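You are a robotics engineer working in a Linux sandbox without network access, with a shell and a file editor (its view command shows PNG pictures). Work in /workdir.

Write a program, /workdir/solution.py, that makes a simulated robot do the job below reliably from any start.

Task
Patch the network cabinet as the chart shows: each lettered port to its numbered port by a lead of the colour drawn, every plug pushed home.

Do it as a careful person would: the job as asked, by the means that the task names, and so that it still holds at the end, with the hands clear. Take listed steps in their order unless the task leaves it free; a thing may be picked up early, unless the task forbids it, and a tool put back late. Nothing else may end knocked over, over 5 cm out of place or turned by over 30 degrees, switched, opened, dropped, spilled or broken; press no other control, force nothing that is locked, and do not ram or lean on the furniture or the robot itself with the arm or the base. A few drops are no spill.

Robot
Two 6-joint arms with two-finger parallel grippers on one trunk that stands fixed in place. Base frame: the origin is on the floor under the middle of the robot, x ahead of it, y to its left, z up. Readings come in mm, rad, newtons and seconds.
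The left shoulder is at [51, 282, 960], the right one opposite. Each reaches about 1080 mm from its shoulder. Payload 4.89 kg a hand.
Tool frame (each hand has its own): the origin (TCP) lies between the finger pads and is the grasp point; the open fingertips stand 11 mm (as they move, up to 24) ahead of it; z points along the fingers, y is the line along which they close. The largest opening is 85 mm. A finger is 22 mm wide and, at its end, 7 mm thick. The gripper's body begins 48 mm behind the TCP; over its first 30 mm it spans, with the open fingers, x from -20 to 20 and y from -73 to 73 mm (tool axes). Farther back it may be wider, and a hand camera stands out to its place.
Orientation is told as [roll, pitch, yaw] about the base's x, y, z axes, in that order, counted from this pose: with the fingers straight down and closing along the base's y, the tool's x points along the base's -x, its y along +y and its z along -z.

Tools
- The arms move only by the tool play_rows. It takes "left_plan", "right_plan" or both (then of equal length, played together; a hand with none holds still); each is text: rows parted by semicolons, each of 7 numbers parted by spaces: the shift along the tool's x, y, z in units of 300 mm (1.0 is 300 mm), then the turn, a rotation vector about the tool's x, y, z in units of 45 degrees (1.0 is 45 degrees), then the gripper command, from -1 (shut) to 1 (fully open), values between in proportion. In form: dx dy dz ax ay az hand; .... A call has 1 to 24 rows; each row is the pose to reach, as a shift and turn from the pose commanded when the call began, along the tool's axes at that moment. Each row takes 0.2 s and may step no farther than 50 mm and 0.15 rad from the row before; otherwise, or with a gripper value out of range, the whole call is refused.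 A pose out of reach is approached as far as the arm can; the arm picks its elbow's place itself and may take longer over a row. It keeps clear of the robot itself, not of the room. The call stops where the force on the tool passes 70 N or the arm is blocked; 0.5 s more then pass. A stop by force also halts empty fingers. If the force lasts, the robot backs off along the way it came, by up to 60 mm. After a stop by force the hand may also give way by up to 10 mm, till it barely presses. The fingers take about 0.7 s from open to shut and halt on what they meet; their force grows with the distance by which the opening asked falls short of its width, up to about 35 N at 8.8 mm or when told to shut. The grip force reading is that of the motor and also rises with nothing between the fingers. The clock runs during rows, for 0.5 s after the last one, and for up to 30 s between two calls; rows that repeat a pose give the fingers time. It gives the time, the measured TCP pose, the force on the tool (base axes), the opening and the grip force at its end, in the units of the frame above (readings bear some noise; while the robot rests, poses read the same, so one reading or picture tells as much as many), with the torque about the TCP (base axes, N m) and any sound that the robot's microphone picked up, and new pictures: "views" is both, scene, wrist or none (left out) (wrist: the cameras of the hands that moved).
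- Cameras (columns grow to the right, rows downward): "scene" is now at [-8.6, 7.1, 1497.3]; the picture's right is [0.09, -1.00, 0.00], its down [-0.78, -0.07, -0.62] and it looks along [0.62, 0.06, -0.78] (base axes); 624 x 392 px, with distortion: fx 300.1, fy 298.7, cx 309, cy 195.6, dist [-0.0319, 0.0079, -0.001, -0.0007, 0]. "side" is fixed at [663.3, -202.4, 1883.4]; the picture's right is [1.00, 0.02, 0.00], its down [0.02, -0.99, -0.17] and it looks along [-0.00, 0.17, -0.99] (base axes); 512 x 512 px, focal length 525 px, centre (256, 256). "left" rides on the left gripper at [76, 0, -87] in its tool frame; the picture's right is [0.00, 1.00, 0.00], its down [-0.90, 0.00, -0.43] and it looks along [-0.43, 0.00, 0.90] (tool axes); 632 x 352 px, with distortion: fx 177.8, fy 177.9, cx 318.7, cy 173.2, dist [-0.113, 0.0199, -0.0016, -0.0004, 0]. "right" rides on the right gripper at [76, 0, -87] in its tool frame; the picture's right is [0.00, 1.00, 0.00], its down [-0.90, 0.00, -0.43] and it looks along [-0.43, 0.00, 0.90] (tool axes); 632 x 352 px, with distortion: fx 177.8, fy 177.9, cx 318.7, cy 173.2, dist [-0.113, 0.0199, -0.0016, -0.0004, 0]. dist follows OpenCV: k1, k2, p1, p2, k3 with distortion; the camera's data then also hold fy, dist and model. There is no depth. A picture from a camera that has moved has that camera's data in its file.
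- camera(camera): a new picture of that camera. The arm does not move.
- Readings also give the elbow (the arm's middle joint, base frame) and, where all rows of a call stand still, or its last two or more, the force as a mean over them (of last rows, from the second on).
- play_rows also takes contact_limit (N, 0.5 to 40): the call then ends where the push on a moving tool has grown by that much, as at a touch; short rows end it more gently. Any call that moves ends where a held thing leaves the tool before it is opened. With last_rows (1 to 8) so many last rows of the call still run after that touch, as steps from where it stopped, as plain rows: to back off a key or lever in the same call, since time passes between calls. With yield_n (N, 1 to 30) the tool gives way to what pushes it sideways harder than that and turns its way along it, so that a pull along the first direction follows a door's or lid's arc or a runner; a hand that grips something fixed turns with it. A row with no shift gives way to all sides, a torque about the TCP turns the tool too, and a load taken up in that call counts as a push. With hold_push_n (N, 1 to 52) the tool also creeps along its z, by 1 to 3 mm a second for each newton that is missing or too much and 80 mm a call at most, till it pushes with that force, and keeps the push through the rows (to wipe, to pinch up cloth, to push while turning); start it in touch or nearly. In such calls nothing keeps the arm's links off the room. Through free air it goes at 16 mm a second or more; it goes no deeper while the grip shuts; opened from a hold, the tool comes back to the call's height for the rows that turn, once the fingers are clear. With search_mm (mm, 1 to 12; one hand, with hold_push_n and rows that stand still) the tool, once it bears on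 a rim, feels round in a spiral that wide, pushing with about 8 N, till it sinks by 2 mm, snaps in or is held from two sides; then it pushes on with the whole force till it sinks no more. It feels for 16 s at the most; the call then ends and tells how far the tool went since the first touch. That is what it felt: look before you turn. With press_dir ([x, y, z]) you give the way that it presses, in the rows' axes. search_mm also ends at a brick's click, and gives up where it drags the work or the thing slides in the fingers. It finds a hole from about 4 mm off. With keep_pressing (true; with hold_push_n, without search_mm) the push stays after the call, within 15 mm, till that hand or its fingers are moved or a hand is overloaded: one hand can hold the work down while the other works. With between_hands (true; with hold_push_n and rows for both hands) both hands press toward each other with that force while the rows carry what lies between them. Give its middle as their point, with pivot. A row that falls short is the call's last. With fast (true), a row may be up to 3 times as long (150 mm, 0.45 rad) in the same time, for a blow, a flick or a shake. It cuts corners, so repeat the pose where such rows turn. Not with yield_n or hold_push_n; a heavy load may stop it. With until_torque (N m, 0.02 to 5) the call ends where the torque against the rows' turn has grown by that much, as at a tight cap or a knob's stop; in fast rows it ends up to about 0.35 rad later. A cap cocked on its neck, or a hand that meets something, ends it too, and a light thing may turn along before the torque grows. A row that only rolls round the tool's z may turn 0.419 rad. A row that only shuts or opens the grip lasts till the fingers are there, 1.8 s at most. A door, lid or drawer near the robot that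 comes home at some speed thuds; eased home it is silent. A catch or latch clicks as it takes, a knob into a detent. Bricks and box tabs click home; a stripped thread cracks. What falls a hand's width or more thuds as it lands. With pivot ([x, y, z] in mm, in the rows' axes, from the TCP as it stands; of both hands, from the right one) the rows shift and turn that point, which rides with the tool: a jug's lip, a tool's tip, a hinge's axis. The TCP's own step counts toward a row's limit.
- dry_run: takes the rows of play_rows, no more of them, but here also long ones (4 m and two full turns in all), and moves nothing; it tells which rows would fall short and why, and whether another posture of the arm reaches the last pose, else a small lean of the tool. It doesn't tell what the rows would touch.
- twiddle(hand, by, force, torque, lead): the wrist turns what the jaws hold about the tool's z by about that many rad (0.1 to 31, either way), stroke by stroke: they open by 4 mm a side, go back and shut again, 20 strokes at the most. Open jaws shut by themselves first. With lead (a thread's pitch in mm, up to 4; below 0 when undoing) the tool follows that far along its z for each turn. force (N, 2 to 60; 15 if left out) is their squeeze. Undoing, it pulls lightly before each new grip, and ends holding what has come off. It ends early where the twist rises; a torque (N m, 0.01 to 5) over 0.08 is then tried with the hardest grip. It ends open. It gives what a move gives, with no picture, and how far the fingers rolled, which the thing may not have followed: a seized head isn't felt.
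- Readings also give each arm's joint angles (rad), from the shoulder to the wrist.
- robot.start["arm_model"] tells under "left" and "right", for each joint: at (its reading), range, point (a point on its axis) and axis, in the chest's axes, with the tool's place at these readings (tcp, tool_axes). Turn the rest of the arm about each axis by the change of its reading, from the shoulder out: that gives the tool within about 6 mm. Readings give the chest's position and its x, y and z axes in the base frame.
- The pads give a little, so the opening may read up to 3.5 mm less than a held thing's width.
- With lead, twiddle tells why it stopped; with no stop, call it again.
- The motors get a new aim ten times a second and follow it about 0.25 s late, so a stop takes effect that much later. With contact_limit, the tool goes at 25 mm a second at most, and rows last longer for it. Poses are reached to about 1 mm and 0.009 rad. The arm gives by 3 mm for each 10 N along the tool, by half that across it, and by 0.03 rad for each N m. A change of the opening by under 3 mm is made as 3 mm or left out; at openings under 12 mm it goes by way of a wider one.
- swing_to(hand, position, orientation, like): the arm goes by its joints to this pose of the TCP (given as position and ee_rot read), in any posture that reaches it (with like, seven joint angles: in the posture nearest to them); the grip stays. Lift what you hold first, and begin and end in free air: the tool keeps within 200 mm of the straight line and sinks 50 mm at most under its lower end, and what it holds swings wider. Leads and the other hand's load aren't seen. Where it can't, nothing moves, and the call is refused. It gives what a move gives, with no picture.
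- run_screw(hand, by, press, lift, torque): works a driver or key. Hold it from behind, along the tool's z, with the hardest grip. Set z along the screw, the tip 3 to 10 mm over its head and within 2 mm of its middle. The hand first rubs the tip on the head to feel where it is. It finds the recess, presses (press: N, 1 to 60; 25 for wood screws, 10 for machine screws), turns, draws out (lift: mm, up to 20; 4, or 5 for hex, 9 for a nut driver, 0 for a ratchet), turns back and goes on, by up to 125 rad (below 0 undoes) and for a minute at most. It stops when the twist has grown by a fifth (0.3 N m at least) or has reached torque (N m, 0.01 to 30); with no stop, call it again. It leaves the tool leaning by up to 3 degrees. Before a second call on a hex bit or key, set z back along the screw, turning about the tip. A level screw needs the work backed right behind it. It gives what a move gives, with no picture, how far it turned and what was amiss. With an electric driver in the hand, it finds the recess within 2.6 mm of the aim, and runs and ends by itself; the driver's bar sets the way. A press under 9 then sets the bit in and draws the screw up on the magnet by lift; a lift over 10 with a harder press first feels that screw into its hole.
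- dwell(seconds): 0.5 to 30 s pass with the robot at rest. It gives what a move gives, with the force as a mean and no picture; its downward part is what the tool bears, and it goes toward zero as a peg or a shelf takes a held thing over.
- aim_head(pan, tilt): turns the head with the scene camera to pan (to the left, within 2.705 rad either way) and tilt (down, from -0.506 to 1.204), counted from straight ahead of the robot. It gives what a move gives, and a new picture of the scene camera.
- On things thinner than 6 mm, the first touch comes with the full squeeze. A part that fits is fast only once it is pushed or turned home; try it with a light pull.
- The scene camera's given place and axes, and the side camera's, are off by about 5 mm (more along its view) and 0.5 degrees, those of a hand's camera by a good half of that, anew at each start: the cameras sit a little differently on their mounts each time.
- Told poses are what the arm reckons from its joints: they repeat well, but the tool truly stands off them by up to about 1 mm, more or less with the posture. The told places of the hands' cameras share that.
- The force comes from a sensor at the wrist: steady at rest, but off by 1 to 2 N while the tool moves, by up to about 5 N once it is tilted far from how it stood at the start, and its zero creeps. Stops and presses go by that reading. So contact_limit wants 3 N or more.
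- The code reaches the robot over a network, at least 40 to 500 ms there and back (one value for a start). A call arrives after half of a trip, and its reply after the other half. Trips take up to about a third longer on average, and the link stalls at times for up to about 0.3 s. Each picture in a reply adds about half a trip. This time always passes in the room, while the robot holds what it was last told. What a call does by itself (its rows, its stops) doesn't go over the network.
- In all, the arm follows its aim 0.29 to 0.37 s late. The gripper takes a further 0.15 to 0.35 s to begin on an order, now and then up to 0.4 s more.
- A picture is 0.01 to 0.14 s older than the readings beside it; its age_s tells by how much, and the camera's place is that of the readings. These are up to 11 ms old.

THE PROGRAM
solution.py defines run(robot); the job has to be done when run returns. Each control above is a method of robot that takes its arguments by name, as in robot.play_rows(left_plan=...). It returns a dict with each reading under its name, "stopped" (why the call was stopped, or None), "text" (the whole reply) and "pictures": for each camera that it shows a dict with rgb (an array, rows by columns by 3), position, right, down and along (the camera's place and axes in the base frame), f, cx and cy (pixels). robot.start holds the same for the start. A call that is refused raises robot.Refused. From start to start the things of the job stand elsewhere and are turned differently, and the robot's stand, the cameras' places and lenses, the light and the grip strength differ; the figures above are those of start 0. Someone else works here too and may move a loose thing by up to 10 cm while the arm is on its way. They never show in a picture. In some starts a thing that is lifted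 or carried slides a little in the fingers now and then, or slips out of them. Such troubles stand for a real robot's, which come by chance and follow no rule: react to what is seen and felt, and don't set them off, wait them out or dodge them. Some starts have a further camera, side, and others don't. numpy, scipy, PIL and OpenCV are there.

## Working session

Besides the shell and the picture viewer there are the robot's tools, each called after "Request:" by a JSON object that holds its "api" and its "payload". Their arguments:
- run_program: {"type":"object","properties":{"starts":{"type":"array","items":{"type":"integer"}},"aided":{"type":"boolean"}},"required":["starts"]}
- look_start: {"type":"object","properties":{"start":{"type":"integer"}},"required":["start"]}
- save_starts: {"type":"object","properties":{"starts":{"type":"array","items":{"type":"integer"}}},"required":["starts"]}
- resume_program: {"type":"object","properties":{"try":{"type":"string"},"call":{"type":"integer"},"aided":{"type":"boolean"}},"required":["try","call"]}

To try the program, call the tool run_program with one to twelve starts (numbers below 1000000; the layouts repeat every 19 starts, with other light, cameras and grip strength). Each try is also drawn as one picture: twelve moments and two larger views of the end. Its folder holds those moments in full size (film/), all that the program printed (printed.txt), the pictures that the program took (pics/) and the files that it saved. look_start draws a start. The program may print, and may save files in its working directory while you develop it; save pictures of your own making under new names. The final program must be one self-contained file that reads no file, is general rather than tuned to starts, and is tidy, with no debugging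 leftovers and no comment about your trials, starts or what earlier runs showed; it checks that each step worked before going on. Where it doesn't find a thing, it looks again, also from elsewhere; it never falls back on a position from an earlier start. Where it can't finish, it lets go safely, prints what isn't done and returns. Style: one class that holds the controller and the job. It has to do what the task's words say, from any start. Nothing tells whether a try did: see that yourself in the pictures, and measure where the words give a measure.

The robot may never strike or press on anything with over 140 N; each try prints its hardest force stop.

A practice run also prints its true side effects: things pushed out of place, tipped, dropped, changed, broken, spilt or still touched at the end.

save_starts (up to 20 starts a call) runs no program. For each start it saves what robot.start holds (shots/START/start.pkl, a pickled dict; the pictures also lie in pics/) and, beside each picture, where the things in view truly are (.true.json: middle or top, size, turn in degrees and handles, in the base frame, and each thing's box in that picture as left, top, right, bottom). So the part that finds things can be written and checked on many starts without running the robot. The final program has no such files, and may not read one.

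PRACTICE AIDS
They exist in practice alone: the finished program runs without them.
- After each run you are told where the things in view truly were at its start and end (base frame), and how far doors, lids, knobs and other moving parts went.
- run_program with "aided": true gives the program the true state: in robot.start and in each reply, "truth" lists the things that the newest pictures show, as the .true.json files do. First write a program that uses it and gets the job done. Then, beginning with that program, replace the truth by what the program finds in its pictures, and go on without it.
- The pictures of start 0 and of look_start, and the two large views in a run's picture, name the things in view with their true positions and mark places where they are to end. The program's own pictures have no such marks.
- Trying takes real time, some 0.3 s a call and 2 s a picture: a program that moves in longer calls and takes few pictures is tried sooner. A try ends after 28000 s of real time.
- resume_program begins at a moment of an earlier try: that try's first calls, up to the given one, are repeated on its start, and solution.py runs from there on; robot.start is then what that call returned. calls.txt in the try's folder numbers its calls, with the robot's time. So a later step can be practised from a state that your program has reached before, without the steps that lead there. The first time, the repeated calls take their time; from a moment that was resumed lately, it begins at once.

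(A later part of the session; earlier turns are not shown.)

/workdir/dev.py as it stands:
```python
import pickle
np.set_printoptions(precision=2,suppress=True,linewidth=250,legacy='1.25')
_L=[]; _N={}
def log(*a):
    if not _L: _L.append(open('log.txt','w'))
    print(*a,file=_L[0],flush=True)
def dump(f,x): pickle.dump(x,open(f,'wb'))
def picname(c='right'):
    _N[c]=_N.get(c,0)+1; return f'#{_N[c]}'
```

```bash
cd /workdir && sed -n 1130,1490p solution.py
```

```text
    def held_pose(self):
        tool = self.pose()
        return in_base(tool, self.held[0]), tool[1] @ self.held[1]

    def grip_has_kept(self, view, colour):
        """False if a picture clearly shows that the held plug has slid or tipped in the fingers."""
        expected = self.held_pose()
        found, misfit = fit_plug([view], colour, expected, [3, 1, 0.01, 0.001, 0.2, 0.001])
        ahead, aside, _ = in_frame(expected, found[0])
        tilt = found[1][:, 0] @ expected[1][:, 2]
        if misfit < 0.55 or not self.asides:
            self.asides.append(aside)
        slid, tipped = abs(ahead) > 3.5, abs(tilt) > 0.17
        return not (slid and tipped if misfit > 0.45 else slid or tipped)

    def let_go(self):
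        """Open round the held plug and draw the fingers away from it."""
        self.gripping = False
        self.set_opening(max(24, self.reading["right_gripper_width"] + 6))
        self.move(backed_off(self.aim["right"], 40), step=15)
        self.rise()

    # ------------------------------------------------------------ carrying and laying leads

    def holding_at(self, frame, place):
        """The tool pose that has the held plug's boot at a place of a frame, along its axes."""
        axes = frame[1] @ self.held[1].T
        return in_base(frame, place) - axes @ self.held[0], axes

    def gently(self, *waypoints):
        """Move with the held plug; False if it catches or is lost."""
        return self.move(*waypoints, step=25, contact_limit=8) and self.holding()

    def carry(self, frame, *places):
        return self.holding() and self.gently(*(within_reach(self.holding_at(frame, place), 0.2)
                                                for place in places))

    def free_cable(self, plug):
        """Where the held lead's cable is pinched under the cabinet's edge, ease it up and out."""
        caught, (position, axes) = way_out(self.cabinet, plug.pose, LEG), self.aim["right"]
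        if caught and not self.move(within_reach((position + 70 * UP, axes), 0.2), step=10, contact_limit=6):
            over = position + 0.7 * (caught[0] - plug.pose[0]) + 50 * caught[1]
            self.move(*(within_reach((over + rise * UP, axes), 0.2) for rise in (70, 130)), step=10, contact_limit=18)

    def lift_lead(self):
        """Lift the held lead till it hangs free.  If it catches on a loop, draw it aside and let go."""
        start = self.aim["right"]
        if self.gently(*route(self.lifted(start, 150), self.lifted(start, CARRY_HEIGHT))):
            return True
        self.snags += 1
        x, y, _ = in_frame(self.cabinet, start[0])
        beside = y - PORTS[list(self.filled), 1]
        if self.holding() and x < 30 and any(abs(beside) < 240) and self.snags % 4:
            position, axes = raised(start, 45 - self.height(start))
            self.move((position, axes), step=25, contact_limit=20)
            self.gently(within_reach((position + 70 * np.sign(beside.mean()) * self.cabinet[1][:, 1], axes)))
            self.put_down()
        return False

    def bring_lead(self, site):
        """Bring the held lead over a site on the bench, and lower it with its other plug beside it."""
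        if not (self.holding() and self.lift_lead()):
            return False
        self.move(*route(self.aim["right"], self.holding_at(site, LAYING_PATH[0])), step=30)
        return self.carry(site, *LAYING_PATH[1:])

    def tip_over(self):
        """Roll the hand so far that a plug that is held on its side falls flat, and let go."""
        upright, place = self.aim["right"], in_frame(self.cabinet, self.held_pose()[0])
        origin = in_base(self.cabinet, [*place[:2], 38])
        poses = [self.holding_at((origin, self.cabinet[1] @ turn("zy", [heading, -1.1])), [0, 0, 0])
                 for heading in (-np.pi / 2, np.pi / 2)]
        poses = sorted((pose for pose in poses if reaches(pose) and clearance(self.cabinet, pose) > 10),
                       key=lambda pose: angle_between(pose, upright))
        if poses:
            self.move(self.lifted(upright, 60), poses[self.tips % len(poses)], contact_limit=12)
            self.tips += 1
            self.let_go()
            self.move(self.lifted(self.aim["right"], 150), self.lifted(upright, 200))

    def put_down(self):
        """Lower the held plug straight down till it rests on something, and let go."""
        if self.holding() and self.on_side:
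            self.tip_over()
        if self.holding():
            self.move(raised(self.aim["right"], min(FINGERTIP + 4 - self.height(self.aim["right"]), 0)),
                      step=10, contact_limit=5)
        self.let_go()

    def lay_lead(self, plug, site):
        """Lay the held lead on a site with its plugs apart, and note where it lies."""
        if self.bring_lead(site) or self.bring_lead(site):
            for other in self.plugs_in(self.look(), plug.colour)[::-1]:
                x, y, _ = in_frame(site, other.pose[0])
                if abs(x) < 80 and 15 < abs(y) < 100 and other.score > 0.6:
                    plug.side = np.sign(y)
            self.carry(site, [0, -(25 + 0.5 * abs(self.held[0][0])) * plug.side, 40])
        self.leave_lead(plug)

    def leave_lead(self, plug):
        if self.holding():
            place, axes = self.held_pose()
            plug.pose = np.r_[place[:2], self.cabinet[0][2] + 6], turn("z", heading_of(axes[:, 0]))
        self.tried = [place for place in self.tried if np.linalg.norm(place - plug.pose[0]) > 100]
        self.loose += [plug, SimpleNamespace(**{**vars(plug), "pose": nudged(plug.pose, [0, 60 * plug.side, 0])})]
        self.put_down()

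    def pick_up(self, plug):
        """Take a loose lead by a plug.  True if that is held so that it can go into a port."""
        ready = self.take(plug)
        if self.holding():
            self.loose = without(self.loose, [plug, plug.mate])
            self.free_cable(plug)
        return ready

    def easy_to_grip(self, site, side):
        """Whether both plugs of a lead that is laid on a site can be gripped for a port."""
        axes = tool_axes(heading_of(site[1][:, 0]), 0.15)
        poses = [(in_base(site, [0, beside * side, FINGERTIP]), axes) for beside in (-30, 45)]
        return all(reaches(pose, 0.4) and abs(arm_posture(pose).twist) < MAX_TWIST - 0.4
                   and clearance(self.cabinet, pose) > 15 for pose in poses)

    def rooms_at(self, places, headings, plug, links):
        """The room that a plug's lead would have at each place and heading; 0 where it can't lie.

        Cable may cross cable if need be, but all plugs have to stay clear.
        """
        def gaps(points, taken):
            return KDTree(np.vstack(taken + loops + [self.cabinet[0]])).query(points)[0].min(-1)

        cable, ends, sweep = (placed(grid(alongs, np.linspace(-25, 40, 4) * plug.side, [0]), places, headings)
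                              for alongs in (np.arange(-150, -30, 15), [-20, 0, 25], [-55, LAYING_PATH[0][0]]))
        others = [other.pose for other in without(self.loose, [plug, plug.mate])]
        leads = [in_base(pose, grid(np.arange(-160, 26, 10), [0], [0])) for pose in others]
        loops = [in_base(self.cabinet, grid(np.arange(-140, 1, 20), PORTS[port, 1] + np.arange(-60, 61, 20), [0]))
                 for port in self.filled]
        inside = -(sweep[..., :2] @ self.bench[:, :2].T + self.bench[:, 2]).max((-2, -1))
        rooms = np.min([gaps(ends, leads) - 10, gaps(cable, [lead[-5:] for lead in leads]) - 10,
                        0.7 * gaps(cable, leads) + ENOUGH_ROOM, 0.7 * inside + ENOUGH_ROOM], 0)
        rooms = np.clip(rooms, 1, 50) * (inside >= 0) * (gaps_to_cabinet(self.cabinet, cable).min(-1) > 30)
        for link in links:
            rooms *= zone_depth(in_frame(self.cabinet, ends), link).max(-1) < 0
        return rooms

    def free_site(self, plug, links=()):
        """The roomiest site for a plug's lead outside the links' landing zones, and the room on it."""
        places = in_base(self.cabinet, grid(np.arange(-200, 140, 15), np.arange(-315, 316, 15), [0]))
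        headings = self.facing() + np.linspace(-np.pi / 2, np.pi / 2, 5)
        rooms = self.rooms_at(places, headings, plug, links)
        merits = rooms * (1 - np.linalg.norm(places - ARM_BASE, axis=1, keepdims=True) / 4000)
        for i, j in sorted(np.argwhere(rooms), key=lambda index: -merits[tuple(index)]):
            site = places[i], turn("z", headings[j])
            if self.easy_to_grip(site, plug.side):
                return site, rooms[i, j]
        return nudged(self.cabinet, [-65, 0, 0]), 0.0

    def parking_site(self, plug, link):
        """A site where a plug's lead is out of the way till its turn comes, or at least for one link; or None."""
        before = list(takewhile(lambda other: other.colour != plug.colour, without(self.waiting(), [link])))
        sites = (self.free_site(plug, [link] + links) for links in (before, []))
        return next((site for site, room in sites if room >= ENOUGH_ROOM), None)

    def clear_zone(self, link):
        """Move the leads that lie in a link's landing zone away, all but the one that it will use."""
        for _ in range(3):
            self.inspect(link)
            blocking = [plug for plug in without(self.loose, self.ranked_plugs(link)[:2])
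                        if zone_depth(self.local(plug), link) > -25 * bool(link.landings)
                        and self.tries_near(plug.pose[0], 25) < 2]
            blocking.sort(key=lambda plug: -zone_depth(self.local(plug), link))
            plug = blocking and self.best_end(blocking[0], 0)
            site = plug and self.parking_site(plug, link)
            if not site:
                return
            self.pick_up(plug)
            if self.holding():
                self.lay_lead(plug, site)

    # ------------------------------------------------------------ plugging in

    def port_pose(self, port, shift):
        """The tool pose that has the held plug's tip at a port's mouth, plus a shift."""
        return self.holding_at(self.cabinet, PORTS[port] + shift - [NOSE[1, 0], 0, 0])

    def tip_offset(self, port):
        return in_frame(self.cabinet, in_base(self.held_pose(), [NOSE[1, 0], 0, 0])) - PORTS[port]

    def straighten(self, port, force, moment):
        """Correct the held plug's direction by the moment with which it binds in a port's mouth."""
        mouth = PORTS[port] + [3, 0, 0]
        moment = moment + np.cross(in_frame(self.cabinet, self.pose()[0]) - mouth, force) / 1000
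        pivot = in_frame(self.held_pose(), in_base(self.cabinet, mouth))
        self.held = nudged(nudged(self.held, [*pivot, 0, *np.clip(-0.15 * moment[1:], -0.02, 0.02)]), -pivot)

    def push(self, port, shift, rest):
        """Push the held plug on in small steps, giving way where it binds.  True once it snaps home."""
        shift = np.array(shift, float)
        for _ in range(45):
            self.move(self.port_pose(port, shift), step=3, pressing=True)
            if not self.holding():
                return self.heard("snap")
            (force, moment), tip = self.load() - rest, self.tip_offset(port)
            on_rim = -force[0] > 10 and tip[0] < 3
            if self.heard("snap") or on_rim or -force[0] > 32 or tip[0] > HOME_DEPTH + (6 if -force[0] < 22 else 1):
                break
            shift[0] += np.interp(-force[0], [3, 11, 15, 20], [3.0, 1.5, 0.5, 0.3])
            shift[1:] += np.clip(0.15 * force[1:], -0.5, 0.5)
            if -force[0] > 12:
                self.straighten(port, force, moment)
        return self.heard("snap")

    def plug_in(self, port):
        """Put the held plug, which is just in front of a port, home in it; else draw it back."""
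        aside = -np.clip(np.median(self.asides[-5:]), -2.5, 2.5)
        if self.move(self.port_pose(port, [-6, aside, 0]), step=8, contact_limit=10) and self.holding():
            self.play([self.aim["right"]] * 4)
            rest = self.load()
            if self.push(port, [-2, aside, 0], rest):
                return True
            if self.holding() and -4 < self.tip_offset(port)[0] < 4:
                self.move(self.port_pose(port, [-2, aside, 0]))
                self.play([self.aim["right"]] * 2, hold_push_n=10, search_mm=5, press_dir=self.held[1][:, 0].tolist())
                self.aim["right"] = self.pose()
                if self.heard("snap") or (self.holding() and self.tip_offset(port)[0] > 3
                                          and self.push(port, self.tip_offset(port), rest)):
                    return True
        if self.holding():
            self.move(self.port_pose(port, self.tip_offset(port) * [0, 1, 1] - [25, 0, 0]), step=5)
        return False

    def seat(self, port, colour):
        """Plug the held plug in, and let go of it if it went home."""
        if not self.plug_in(port):
            return False
        self.filled[port] = colour
        if self.holding():
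            self.move(self.port_pose(port, self.tip_offset(port)))
        self.let_go()
        return True

    # ------------------------------------------------------------ the job

    def beside(self, link, back, distance):
        """A site on the bench that faces the cabinet, so far to the free side of a link's lower port."""
        edge = max([PORTS[link.lower, 1] * link.side] + [PORTS[port, 1] * link.side - PITCH for port in self.filled])
        return in_base(self.cabinet, [back, (edge + distance) * link.side, 0]), self.cabinet[1]

    def clear_spot(self, link, view):
        """The site for a half patched lead's free plug on which a picture shows the least."""
        patch, taken = grid(np.arange(-50, 36, 2), np.arange(-26, 27, 2), [4]), litter(view)
        sites = [self.beside(link, back, distance) for distance in (130, 155, 105) for back in (-70, -50, -100)]
        shares = [sample(taken, project(view, in_base(site, patch)), 0.2).mean() for site in sites]
        return sites[np.argmin(shares + 0.002 * np.arange(len(sites)))]

    def choose_plug(self, link):
        for attempt in range(5):
            if attempt == 3 or not self.ranked_plugs(link):
                self.survey([other.colour for other in self.waiting()])
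            ranked = self.ranked_plugs(link)
            plug = ranked and self.best_end(ranked[0], link.side)
            if plug or not ranked:
                return plug
        return None

    def start_lead(self, link):
        """One go at putting a lead's first plug into the lower port."""
        self.clear_zone(link)
        plug = self.choose_plug(link)
        ready = plug and self.pick_up(plug)
        if not self.holding():
            return
        site = self.beside(link, -55, (75, 90, 75, 110)[link.landings % 4])
        link.landed = in_base(site, [0, 35 * link.side, 0])
        if ready and plug.side == link.side and self.bring_lead(site):
            mouth = PORTS[link.lower]
            if self.carry(site, [5, 0, mouth[2]]) and self.carry(self.cabinet, mouth - STAND_OFF):
                link.landings += 1
                view = self.look()
                kept, clear = self.grip_has_kept(view, link.colour), self.mate_is_clear(view, link)
                if (kept or link.landings > 2) and (clear or link.landings > 4) and self.seat(link.lower, link.colour):
                    return
            self.carry(site, [0, 0, 45], [0, 45 * link.side, 60])
        self.lay_lead(plug, self.free_site(plug)[0])

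    def finish_lead(self, link, attempt):
        """One go at putting the free plug of a half patched lead into its port."""
        done, port = (link.lower, link.upper) if link.lower in self.filled else (link.upper, link.lower)
        plug = self.find_mate(link, done)
        ready = plug and self.take(plug)
        if not self.holding():
            return
        start = self.aim["right"]
        free = self.gently(within_reach(self.lifted(start, 150)))
        if (free and ready and self.carry(self.cabinet, [*PORTS[port, :2] - [70, 0], 145], PORTS[port] - STAND_OFF)
                and (self.grip_has_kept(self.look(), link.colour) or attempt > 2) and self.seat(port, link.colour)):
            return
        site = self.clear_spot(link, plug.view)
        link.landed = site[0]
        if not free:
            self.move(raised(start, 20), step=25, contact_limit=20)
        elif self.gently(within_reach(self.lifted(self.aim["right"], 160))):
            self.carry(site, [0, 0, 140])
        self.carry(site, [0, 0, 30])
        self.put_down()

    def is_done(self, link):
        return link.lower in self.filled and link.upper in self.filled

    def patch(self, link):
        for _ in range(12):
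            if any(link is other for other in self.waiting()):
                self.start_lead(link)
        for attempt in range(8):
            if (link.lower in self.filled) != (link.upper in self.filled):
                self.finish_lead(link, attempt)

    def check_plugs(self):
        """Strike out the ports that the pictures show to be open after all."""
        views = self.face_views(self.cabinet, list(self.filled))
        gaping = [spot_ports(view, self.cabinet, list(self.filled), 3) for view in views]
        for port in list(self.filled):
            if (sum(port in spots for spots in gaping) > 1
                    and sum(self.shows_plug(view, port) for view in views) < len(views) - 1):
                del self.filled[port]

    def prepare(self):
        """Read the chart, find the cabinet and the leads, and settle the order of work."""
        chart = self.learn_chart()
        if not chart:
            raise RuntimeError("the chart could not be read")
        pictures = self.robot.start["pictures"]
        if not self.locate_cabinet([make_view(pictures[name]) for name in ("scene", "right", "left")]):
            raise RuntimeError("the cabinet could not be found")
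        self.survey([colour for _, _, colour in chart])
        known = [in_base(plug.pose, grid([-130 if self.local(plug)[0] < 0 else -80, 25], [0], [0]))
                 for plug in self.loose]
        known.append(in_base(self.cabinet, grid([-121, PANEL_BOX[1, 0]], PANEL_BOX[:, 1], [0])))
        self.bench = ConvexHull(np.vstack(known)[:, :2]).equations
        self.links = plan_links(chart, [(plug.colour, self.local(plug)) for plug in self.loose])

    def work(self):
        try:
            self.prepare()
            for _ in range(2):
                for link in self.links:
                    self.patch(link)
                if self.filled:
                    self.check_plugs()
                if all(map(self.is_done, self.links)):
                    break
            self.withdraw()
        except RuntimeError as reason:
            print(f"Not done: {reason}.")
        for link in self.links:
            if not self.is_done(link):
                print(f"Not done: {LETTERS[link.upper - 8]} to {link.lower + 1} ({COLOURS[link.colour]}).")


def run(robot):
    Patcher(robot).work()
```

```bash
cd /workdir && head -5 runs/030_start66516/calls.txt | cut -c1-250; wc -l runs/030_start66516/calls.txt; ls runs/030_start66516/pics | grep png | wc -l; grep -n "contact_limit=1[0-9]\|contact_limit.: 1[246]" runs/030_start66516/calls.txt | cut -c1-100 | head -5; cat pm.py; cat scen_hook.py; cat build.sh
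```

```text
1 4.0 s play_rows
2 5.8 s aim_head
3 11.1 s play_rows
4 11.5 s camera
5 13.7 s play_rows
698 runs/030_start66516/calls.txt
135
# pm.py cols scale run:n,n,n run:n ... -> /tmp/m.png (n = '#n' of the log, right camera)
import sys,glob; from mont import mont
fs=[]
for a in sys.argv[3:]:
    r,ns=a.split(':'); d=glob.glob('runs/'+r.replace('_','_start'))[0]; L=sorted(glob.glob(d+'/pics/*right.png'),key=lambda f:int(f.split('/')[-1].split('_')[0]))
    fs+=[L[int(n)] for n in ns.split(',')]
mont(fs,'/tmp/m.png',int(sys.argv[1]),float(sys.argv[2]))


def run(robot):
    j = Patcher(robot)
    o, a, m = [([634.8276864109308, -1.925065041329446, 740.9959711630426], [[0.22752599004983004, -0.973772008147618, 0.0], [0.973772008147618, 0.22752599004983004, 0.0], [0.0, 0.0, 1.0]], [-0.31807207732479154, 3.3492760520692033, 1.0922519043614385, 0.0008867217744507317, 0.00016296631200354053, 0.001897904757774738]), ([687.9475635667532, 53.646487596461796, 742.0647375054543], [[0.0035891756609486847, -0.9999935588882936, 0.0], [0.9999935588882936, 0.0035891756609486847, 0.0], [0.0, 0.0, 1.0]], [-0.8389207281565938, 1.4362601489882656, -3.9060149076787076, -6.09019801373346e-05, -0.006043339942136724, -0.001080723108237013])][robot.start["t"] > 1800]
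    j.cabinet, j.mount = (np.array(o), np.array(a)), np.array(m)
    j.opening["right"] = robot.start["right_gripper_width"]
    play = j.play
    def seen(*a, **k):
        r = play(*a, **k); robot.camera(camera="right")
        print(in_frame(j.cabinet, j.pose()[0]).round(), j.load()[0].round(1), j.reading["right_gripper_width"], bool(j.reading["stopped"]))
        return r
    j.play = seen
    j.rise()
    j.play = play
    j.look_at((-100, 0), j.facing(), 270.0)
#!/bin/bash
# build.sh [final | scenario-file]
cd /workdir; cat src/p[0-8]*.py > vis.py; cat src/p*.py | grep -v '# DEV$' > final.py; cat src/p*.py dev.py > devsol.py
if [ "$1" = final ]; then cp final.py solution.py; else cat devsol.py $1 > solution.py; fi
```

View /workdir/runs/030_start66516/film.png

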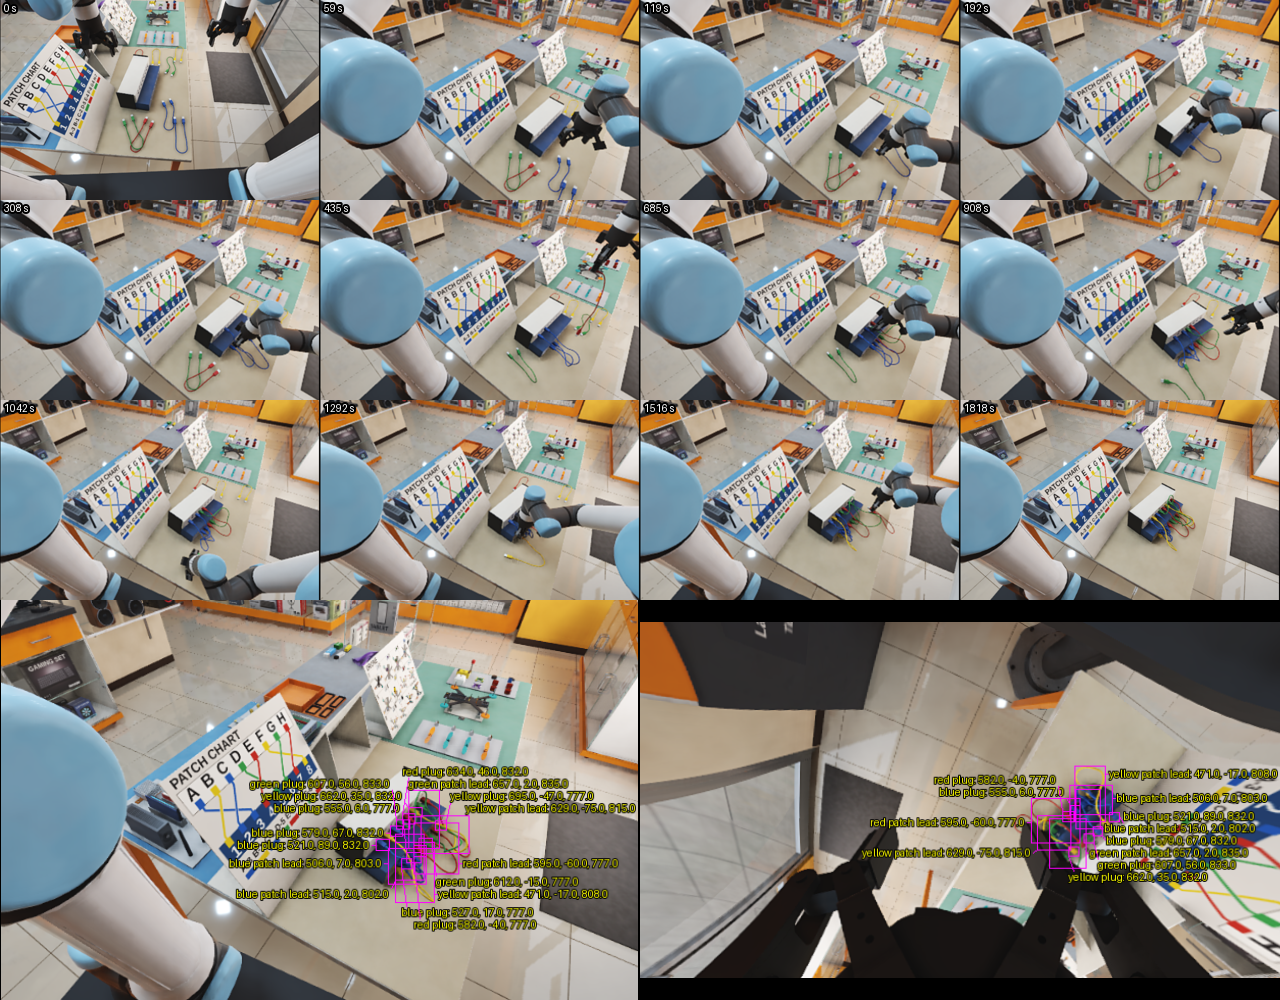

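```bash
cd /workdir && grep -n camera runs/030_start66516/calls.txt | awk '{printf "%d:%s@%s ", NR, $1, $2}' | sed 's/:[0-9]*:/:/g' | fold -w 200; ls runs/030_start66516/pics | grep png | head -8; cat mont.py; python3 pm.py 5 0.6 030_66516:$(seq -s, 10 49)
```

```text
1:4@11.5 2:6@14.1 3:8@16.5 4:10@18.8 5:12@24.2 6:14@28.0 7:16@33.8 8:18@38.3 9:20@42.2 10:22@45.7 11:24@51.5 12:26@54.8 13:28@59.1 14:30@64.5 15:32@69.5 16:41@119.4 17:58@149.7 18:60@154.4 19:62@159.4
 20:68@180.3 21:90@215.6 22:92@218.8 23:94@223.0 24:96@228.4 25:98@233.3 26:107@283.9 27:130@321.9 28:132@326.8 29:134@331.8 30:140@355.9 31:159@387.3 32:161@390.6 33:163@396.7 34:165@401.6 35:167@406
.6 36:176@457.2 37:192@486.7 38:194@491.6 39:196@496.6 40:202@516.9 41:217@543.5 42:219@546.9 43:221@551.1 44:223@556.4 45:225@561.3 46:234@611.8 47:257@649.9 48:259@655.2 49:261@660.1 50:267@682.8 51
:283@710.6 52:285@713.8 53:287@719.2 54:289@726.1 55:291@731.0 56:298@774.2 57:309@806.4 58:311@809.6 59:313@813.7 60:315@818.0 61:317@823.0 62:344@899.9 63:346@903.1 64:348@906.0 65:350@908.6 66:352@
911.0 67:354@913.4 68:358@924.9 69:360@927.5 70:362@929.9 71:364@932.4 72:368@942.9 73:370@945.5 74:372@947.9 75:374@950.3 76:376@954.8 77:378@959.3 78:380@964.4 79:397@1015.6 80:399@1018.8 81:401@102
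3.0 82:403@1029.0 83:405@1033.9 84:414@1086.0 85:434@1129.7 86:436@1134.8 87:438@1139.8 88:444@1160.1 89:464@1201.8 90:466@1205.0 91:468@1211.0 92:470@1216.3 93:472@1221.2 94:481@1273.0 95:500@1306.4 
96:502@1311.2 97:504@1316.2 98:510@1339.2 99:527@1369.5 100:529@1372.8 101:531@1378.8 102:533@1383.5 103:535@1388.2 104:542@1432.5 105:549@1453.1 106:551@1456.3 107:553@1461.8 108:555@1466.6 109:557@1
471.7 110:566@1522.3 111:585@1555.6 112:587@1560.3 113:589@1565.3 114:595@1585.7 115:615@1618.2 116:617@1621.3 117:619@1626.9 118:621@1632.1 119:623@1637.0 120:632@1688.6 121:663@1736.7 122:665@1741.8
 123:667@1746.8 124:673@1771.3 125:691@1806.5 126:693@1809.2 127:695@1811.7 128:697@1814.2 000_left.png
000_right.png
000_scene.png
000_side.png
002_scene.png
005_right.png
007_right.png
010_right.png
import sys,cv2,numpy as np
def mont(files,out,cols,scale=1.0):
    ims=[cv2.imread(f) for f in files]
    ims=[cv2.resize(i,None,fx=scale,fy=scale,interpolation=cv2.INTER_CUBIC if scale>1 else cv2.INTER_AREA) for i in ims]
    h=max(i.shape[0] for i in ims);w=max(i.shape[1] for i in ims)
    rows=(len(ims)+cols-1)//cols
    M=np.zeros((rows*h,cols*w,3),np.uint8)
    for k,i in enumerate(ims):
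        r,c=divmod(k,cols);M[r*h:r*h+i.shape[0],c*w:c*w+i.shape[1]]=i
        cv2.putText(M,'/'.join(files[k].split('/')[-3::2]),(c*w+3,r*h+14),0,0.45,(0,255,255),1)
    cv2.imwrite(out,M)
if __name__=='__main__':
    mont(sys.argv[4:],sys.argv[1],int(sys.argv[2]),float(sys.argv[3]))
```

View /tmp/m.png

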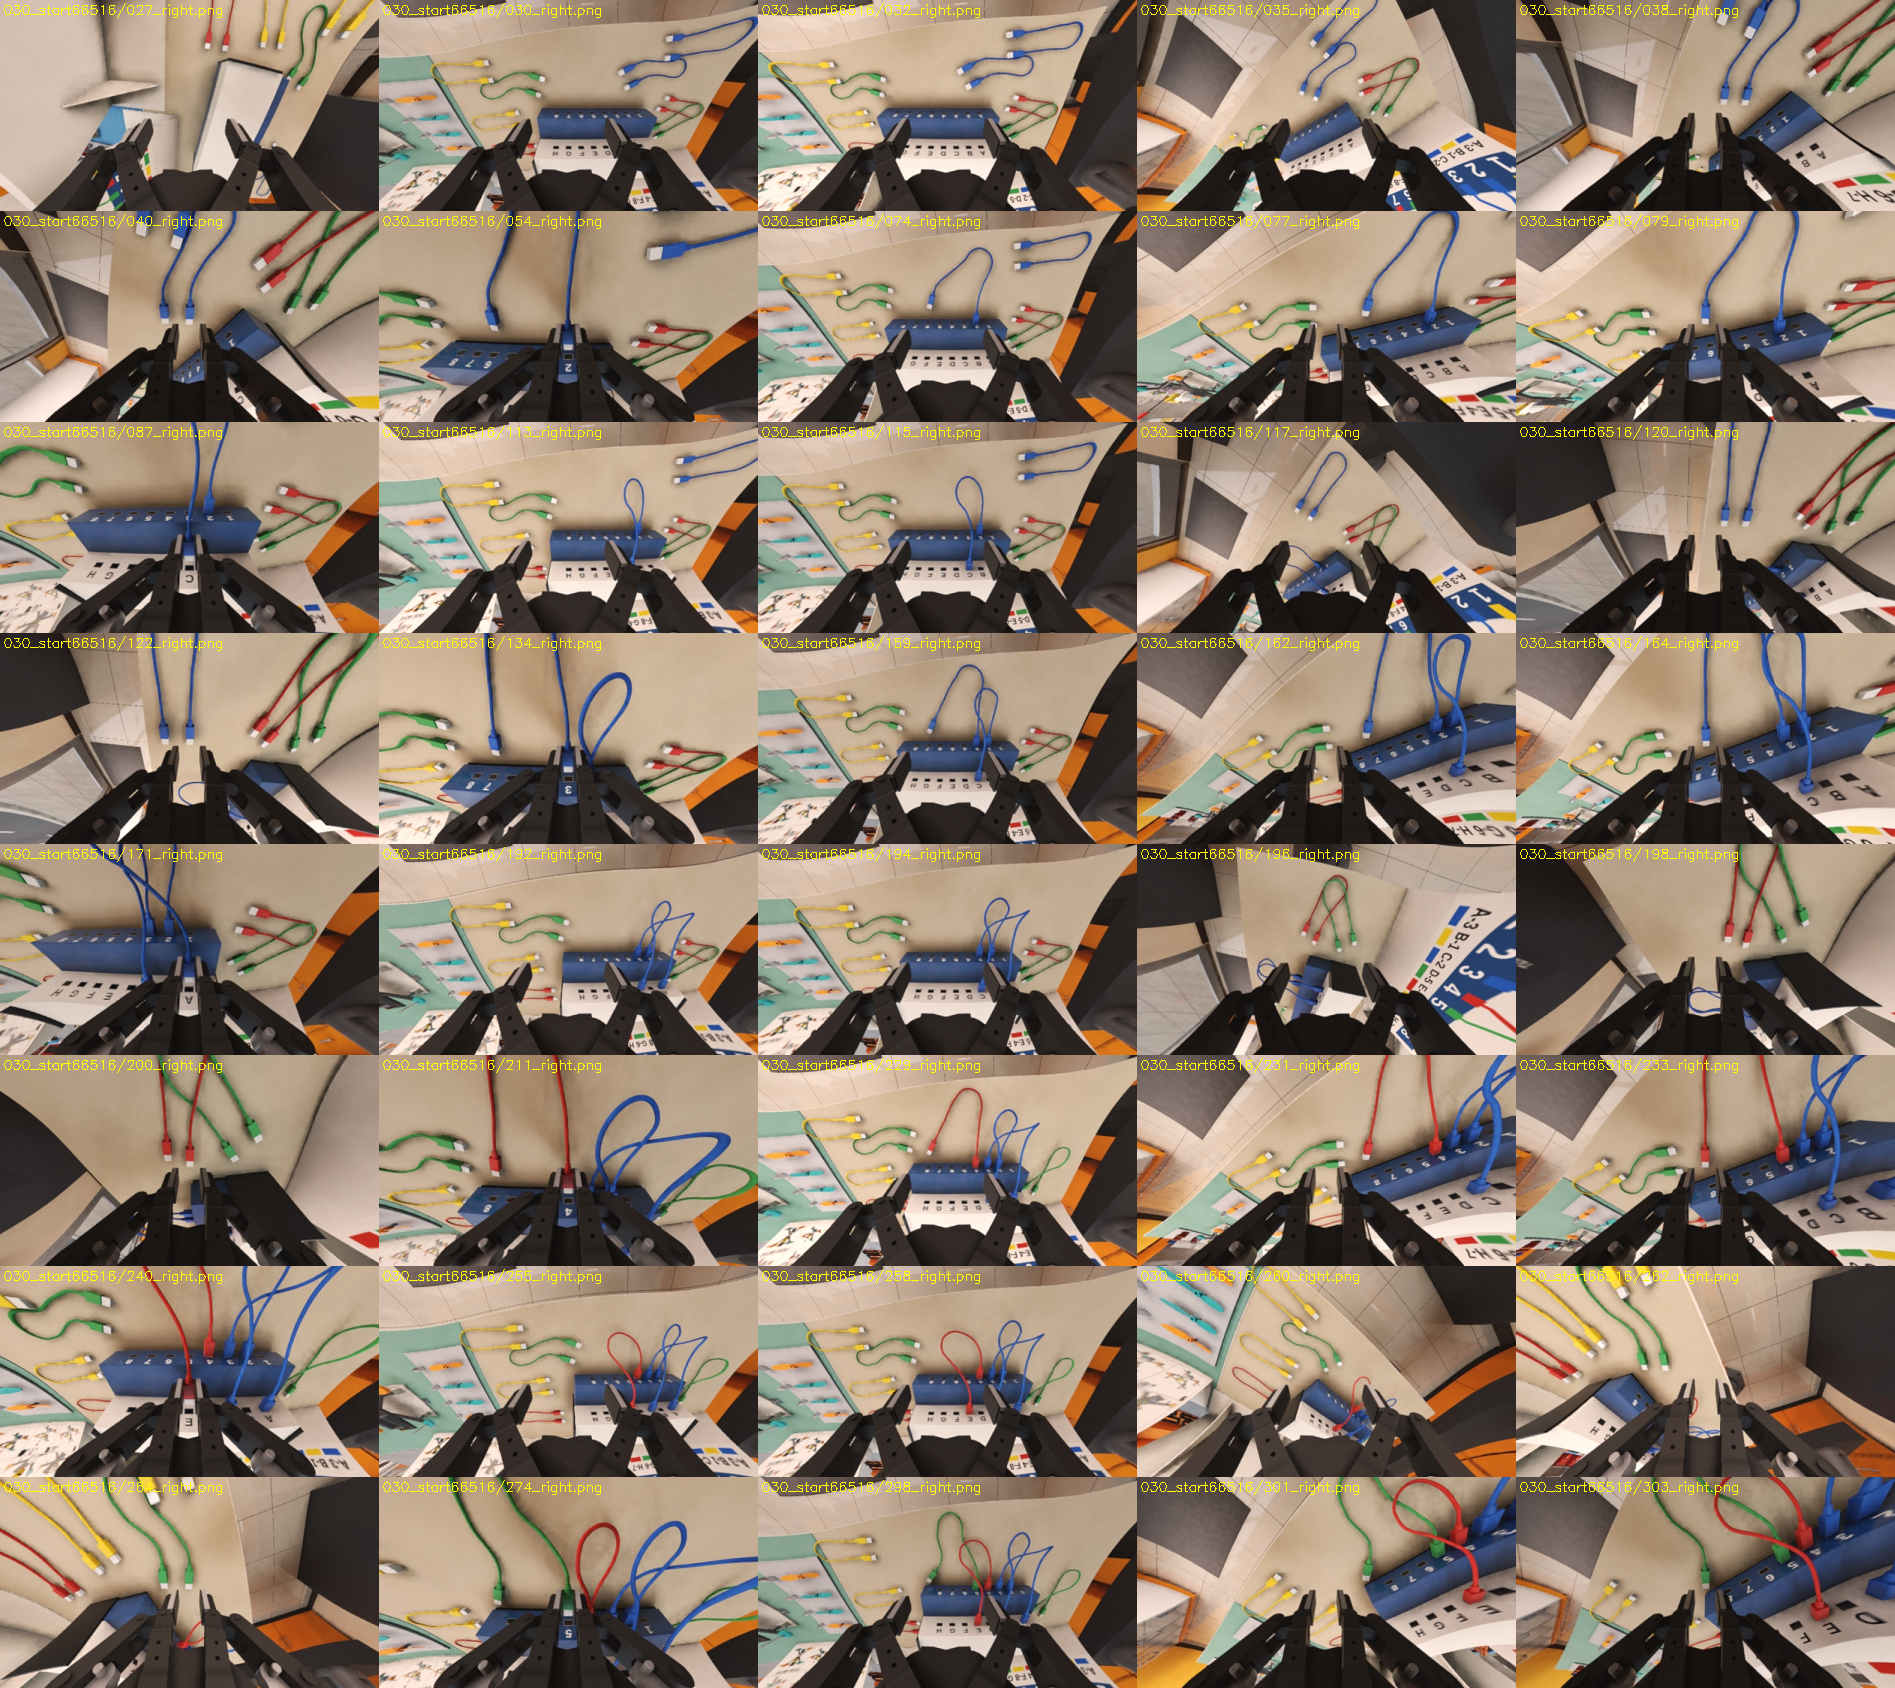

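```bash
cd /workdir && python3 pm.py 4 0.75 030_66516:50,51,52,53,55,56,57,58,59,61,62,63,64,65,66,68,70,72,74,75,76,78,79,80,81,83,84,85; sed -n 296,345p runs/030_start66516/calls.txt | awk '{printf "%s@%s%s ", $1, $2, substr($4,1,1)}'
```

```text
296@757.9p 297@773.9p 298@774.2c 299@776.9p 300@781.0p 301@782.6p 302@784.2p 303@791.5p 304@795.5p 305@797.0p 306@798.6p 307@800.0p 308@806.0p 309@806.4c 310@809.2p 311@809.6c 312@813.3p 313@813.7c 314@817.6p 315@818.0c 316@822.6p 317@823.0c 318@826.2p 319@828.8p 320@830.4p 321@836.5p 322@841.3p 323@844.0p 324@846.1p 325@848.6p 326@850.2p 327@852.6p 328@854.2p 329@856.4p 330@858.8p 331@861.0p 332@863.5p 333@865.7p 334@868.3p 335@871.6p 336@875.8p 337@879.2p 338@883.9p 339@890.8p 340@892.4p 341@894.1p 342@895.5p 343@899.5p 344@899.9c 345@902.8p 
```

View /tmp/m.png

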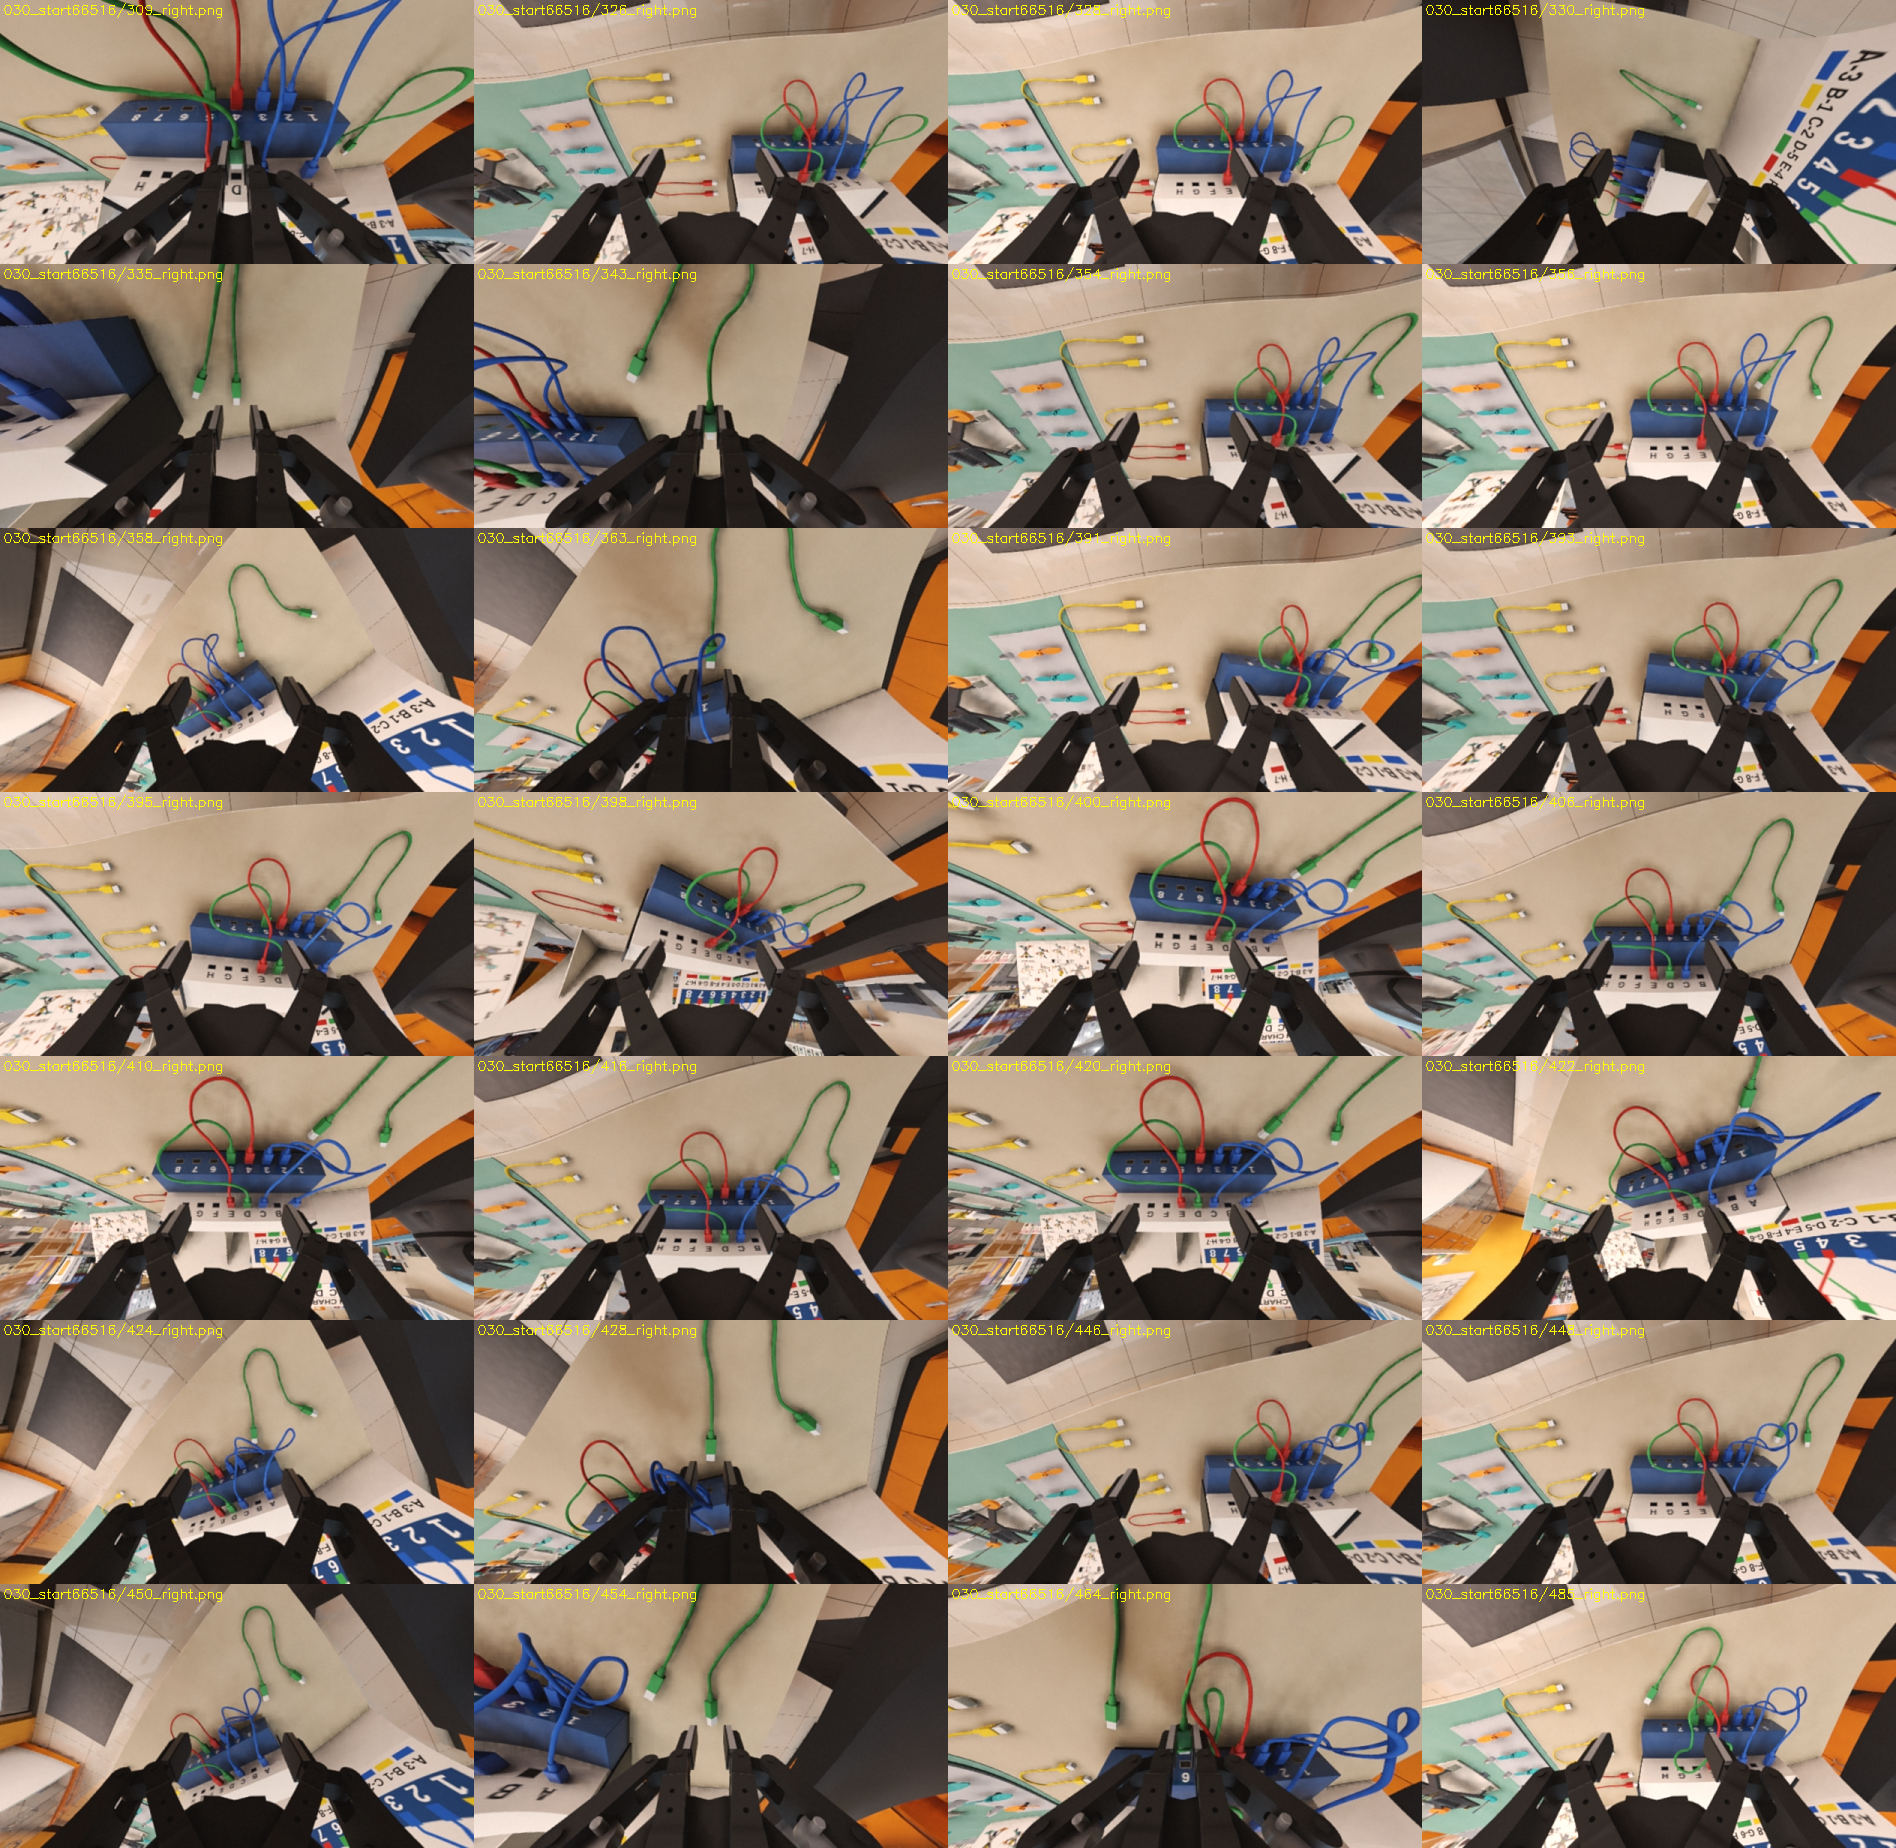

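```bash
cd /workdir; cat dev.py; cat dl.py; sed -n 1,40p runs/022_start130/printed.txt | cut -c1-220
```

```text
import pickle
np.set_printoptions(precision=2,suppress=True,linewidth=250,legacy='1.25')
_L=[]; _N={}
def log(*a):
    if not _L: _L.append(open('log.txt','w'))
    print(*a,file=_L[0],flush=True)
def dump(f,x): pickle.dump(x,open(f,'wb'))
def picname(c='right'):
    _N[c]=_N.get(c,0)+1; return f'#{_N[c]}'
import json,glob,pickle,cv2,numpy as np
def pic(f):
    p=json.load(open(f.replace('.png','.json'))); p['rgb']=cv2.imread(f)[...,::-1].copy(); return p
def survey(s):
    d=f'runs/006_start{s}'; fs=sorted(glob.glob(d+'/pics/*right.png'))[1:]
    return [pic(f) for f in fs], pickle.load(open(d+'/log.pkl','rb'))['cab']
S=[20,21,22,24,26,28,29,30,31,32,33,34]
def tile(ims,cols):
    h=max(i.shape[0] for i in ims);w=max(i.shape[1] for i in ims); rows=(len(ims)+cols-1)//cols
    M=np.zeros((rows*h,cols*w,3),np.uint8)
    for k,i in enumerate(ims):
        r,c=divmod(k,cols);M[r*h:r*h+i.shape[0],c*w:c*w+i.shape[1]]=i
    return M
def save(f,im): cv2.imwrite(f,np.clip(im,0,255).astype(np.uint8)[...,::-1])
16 1475.5
```

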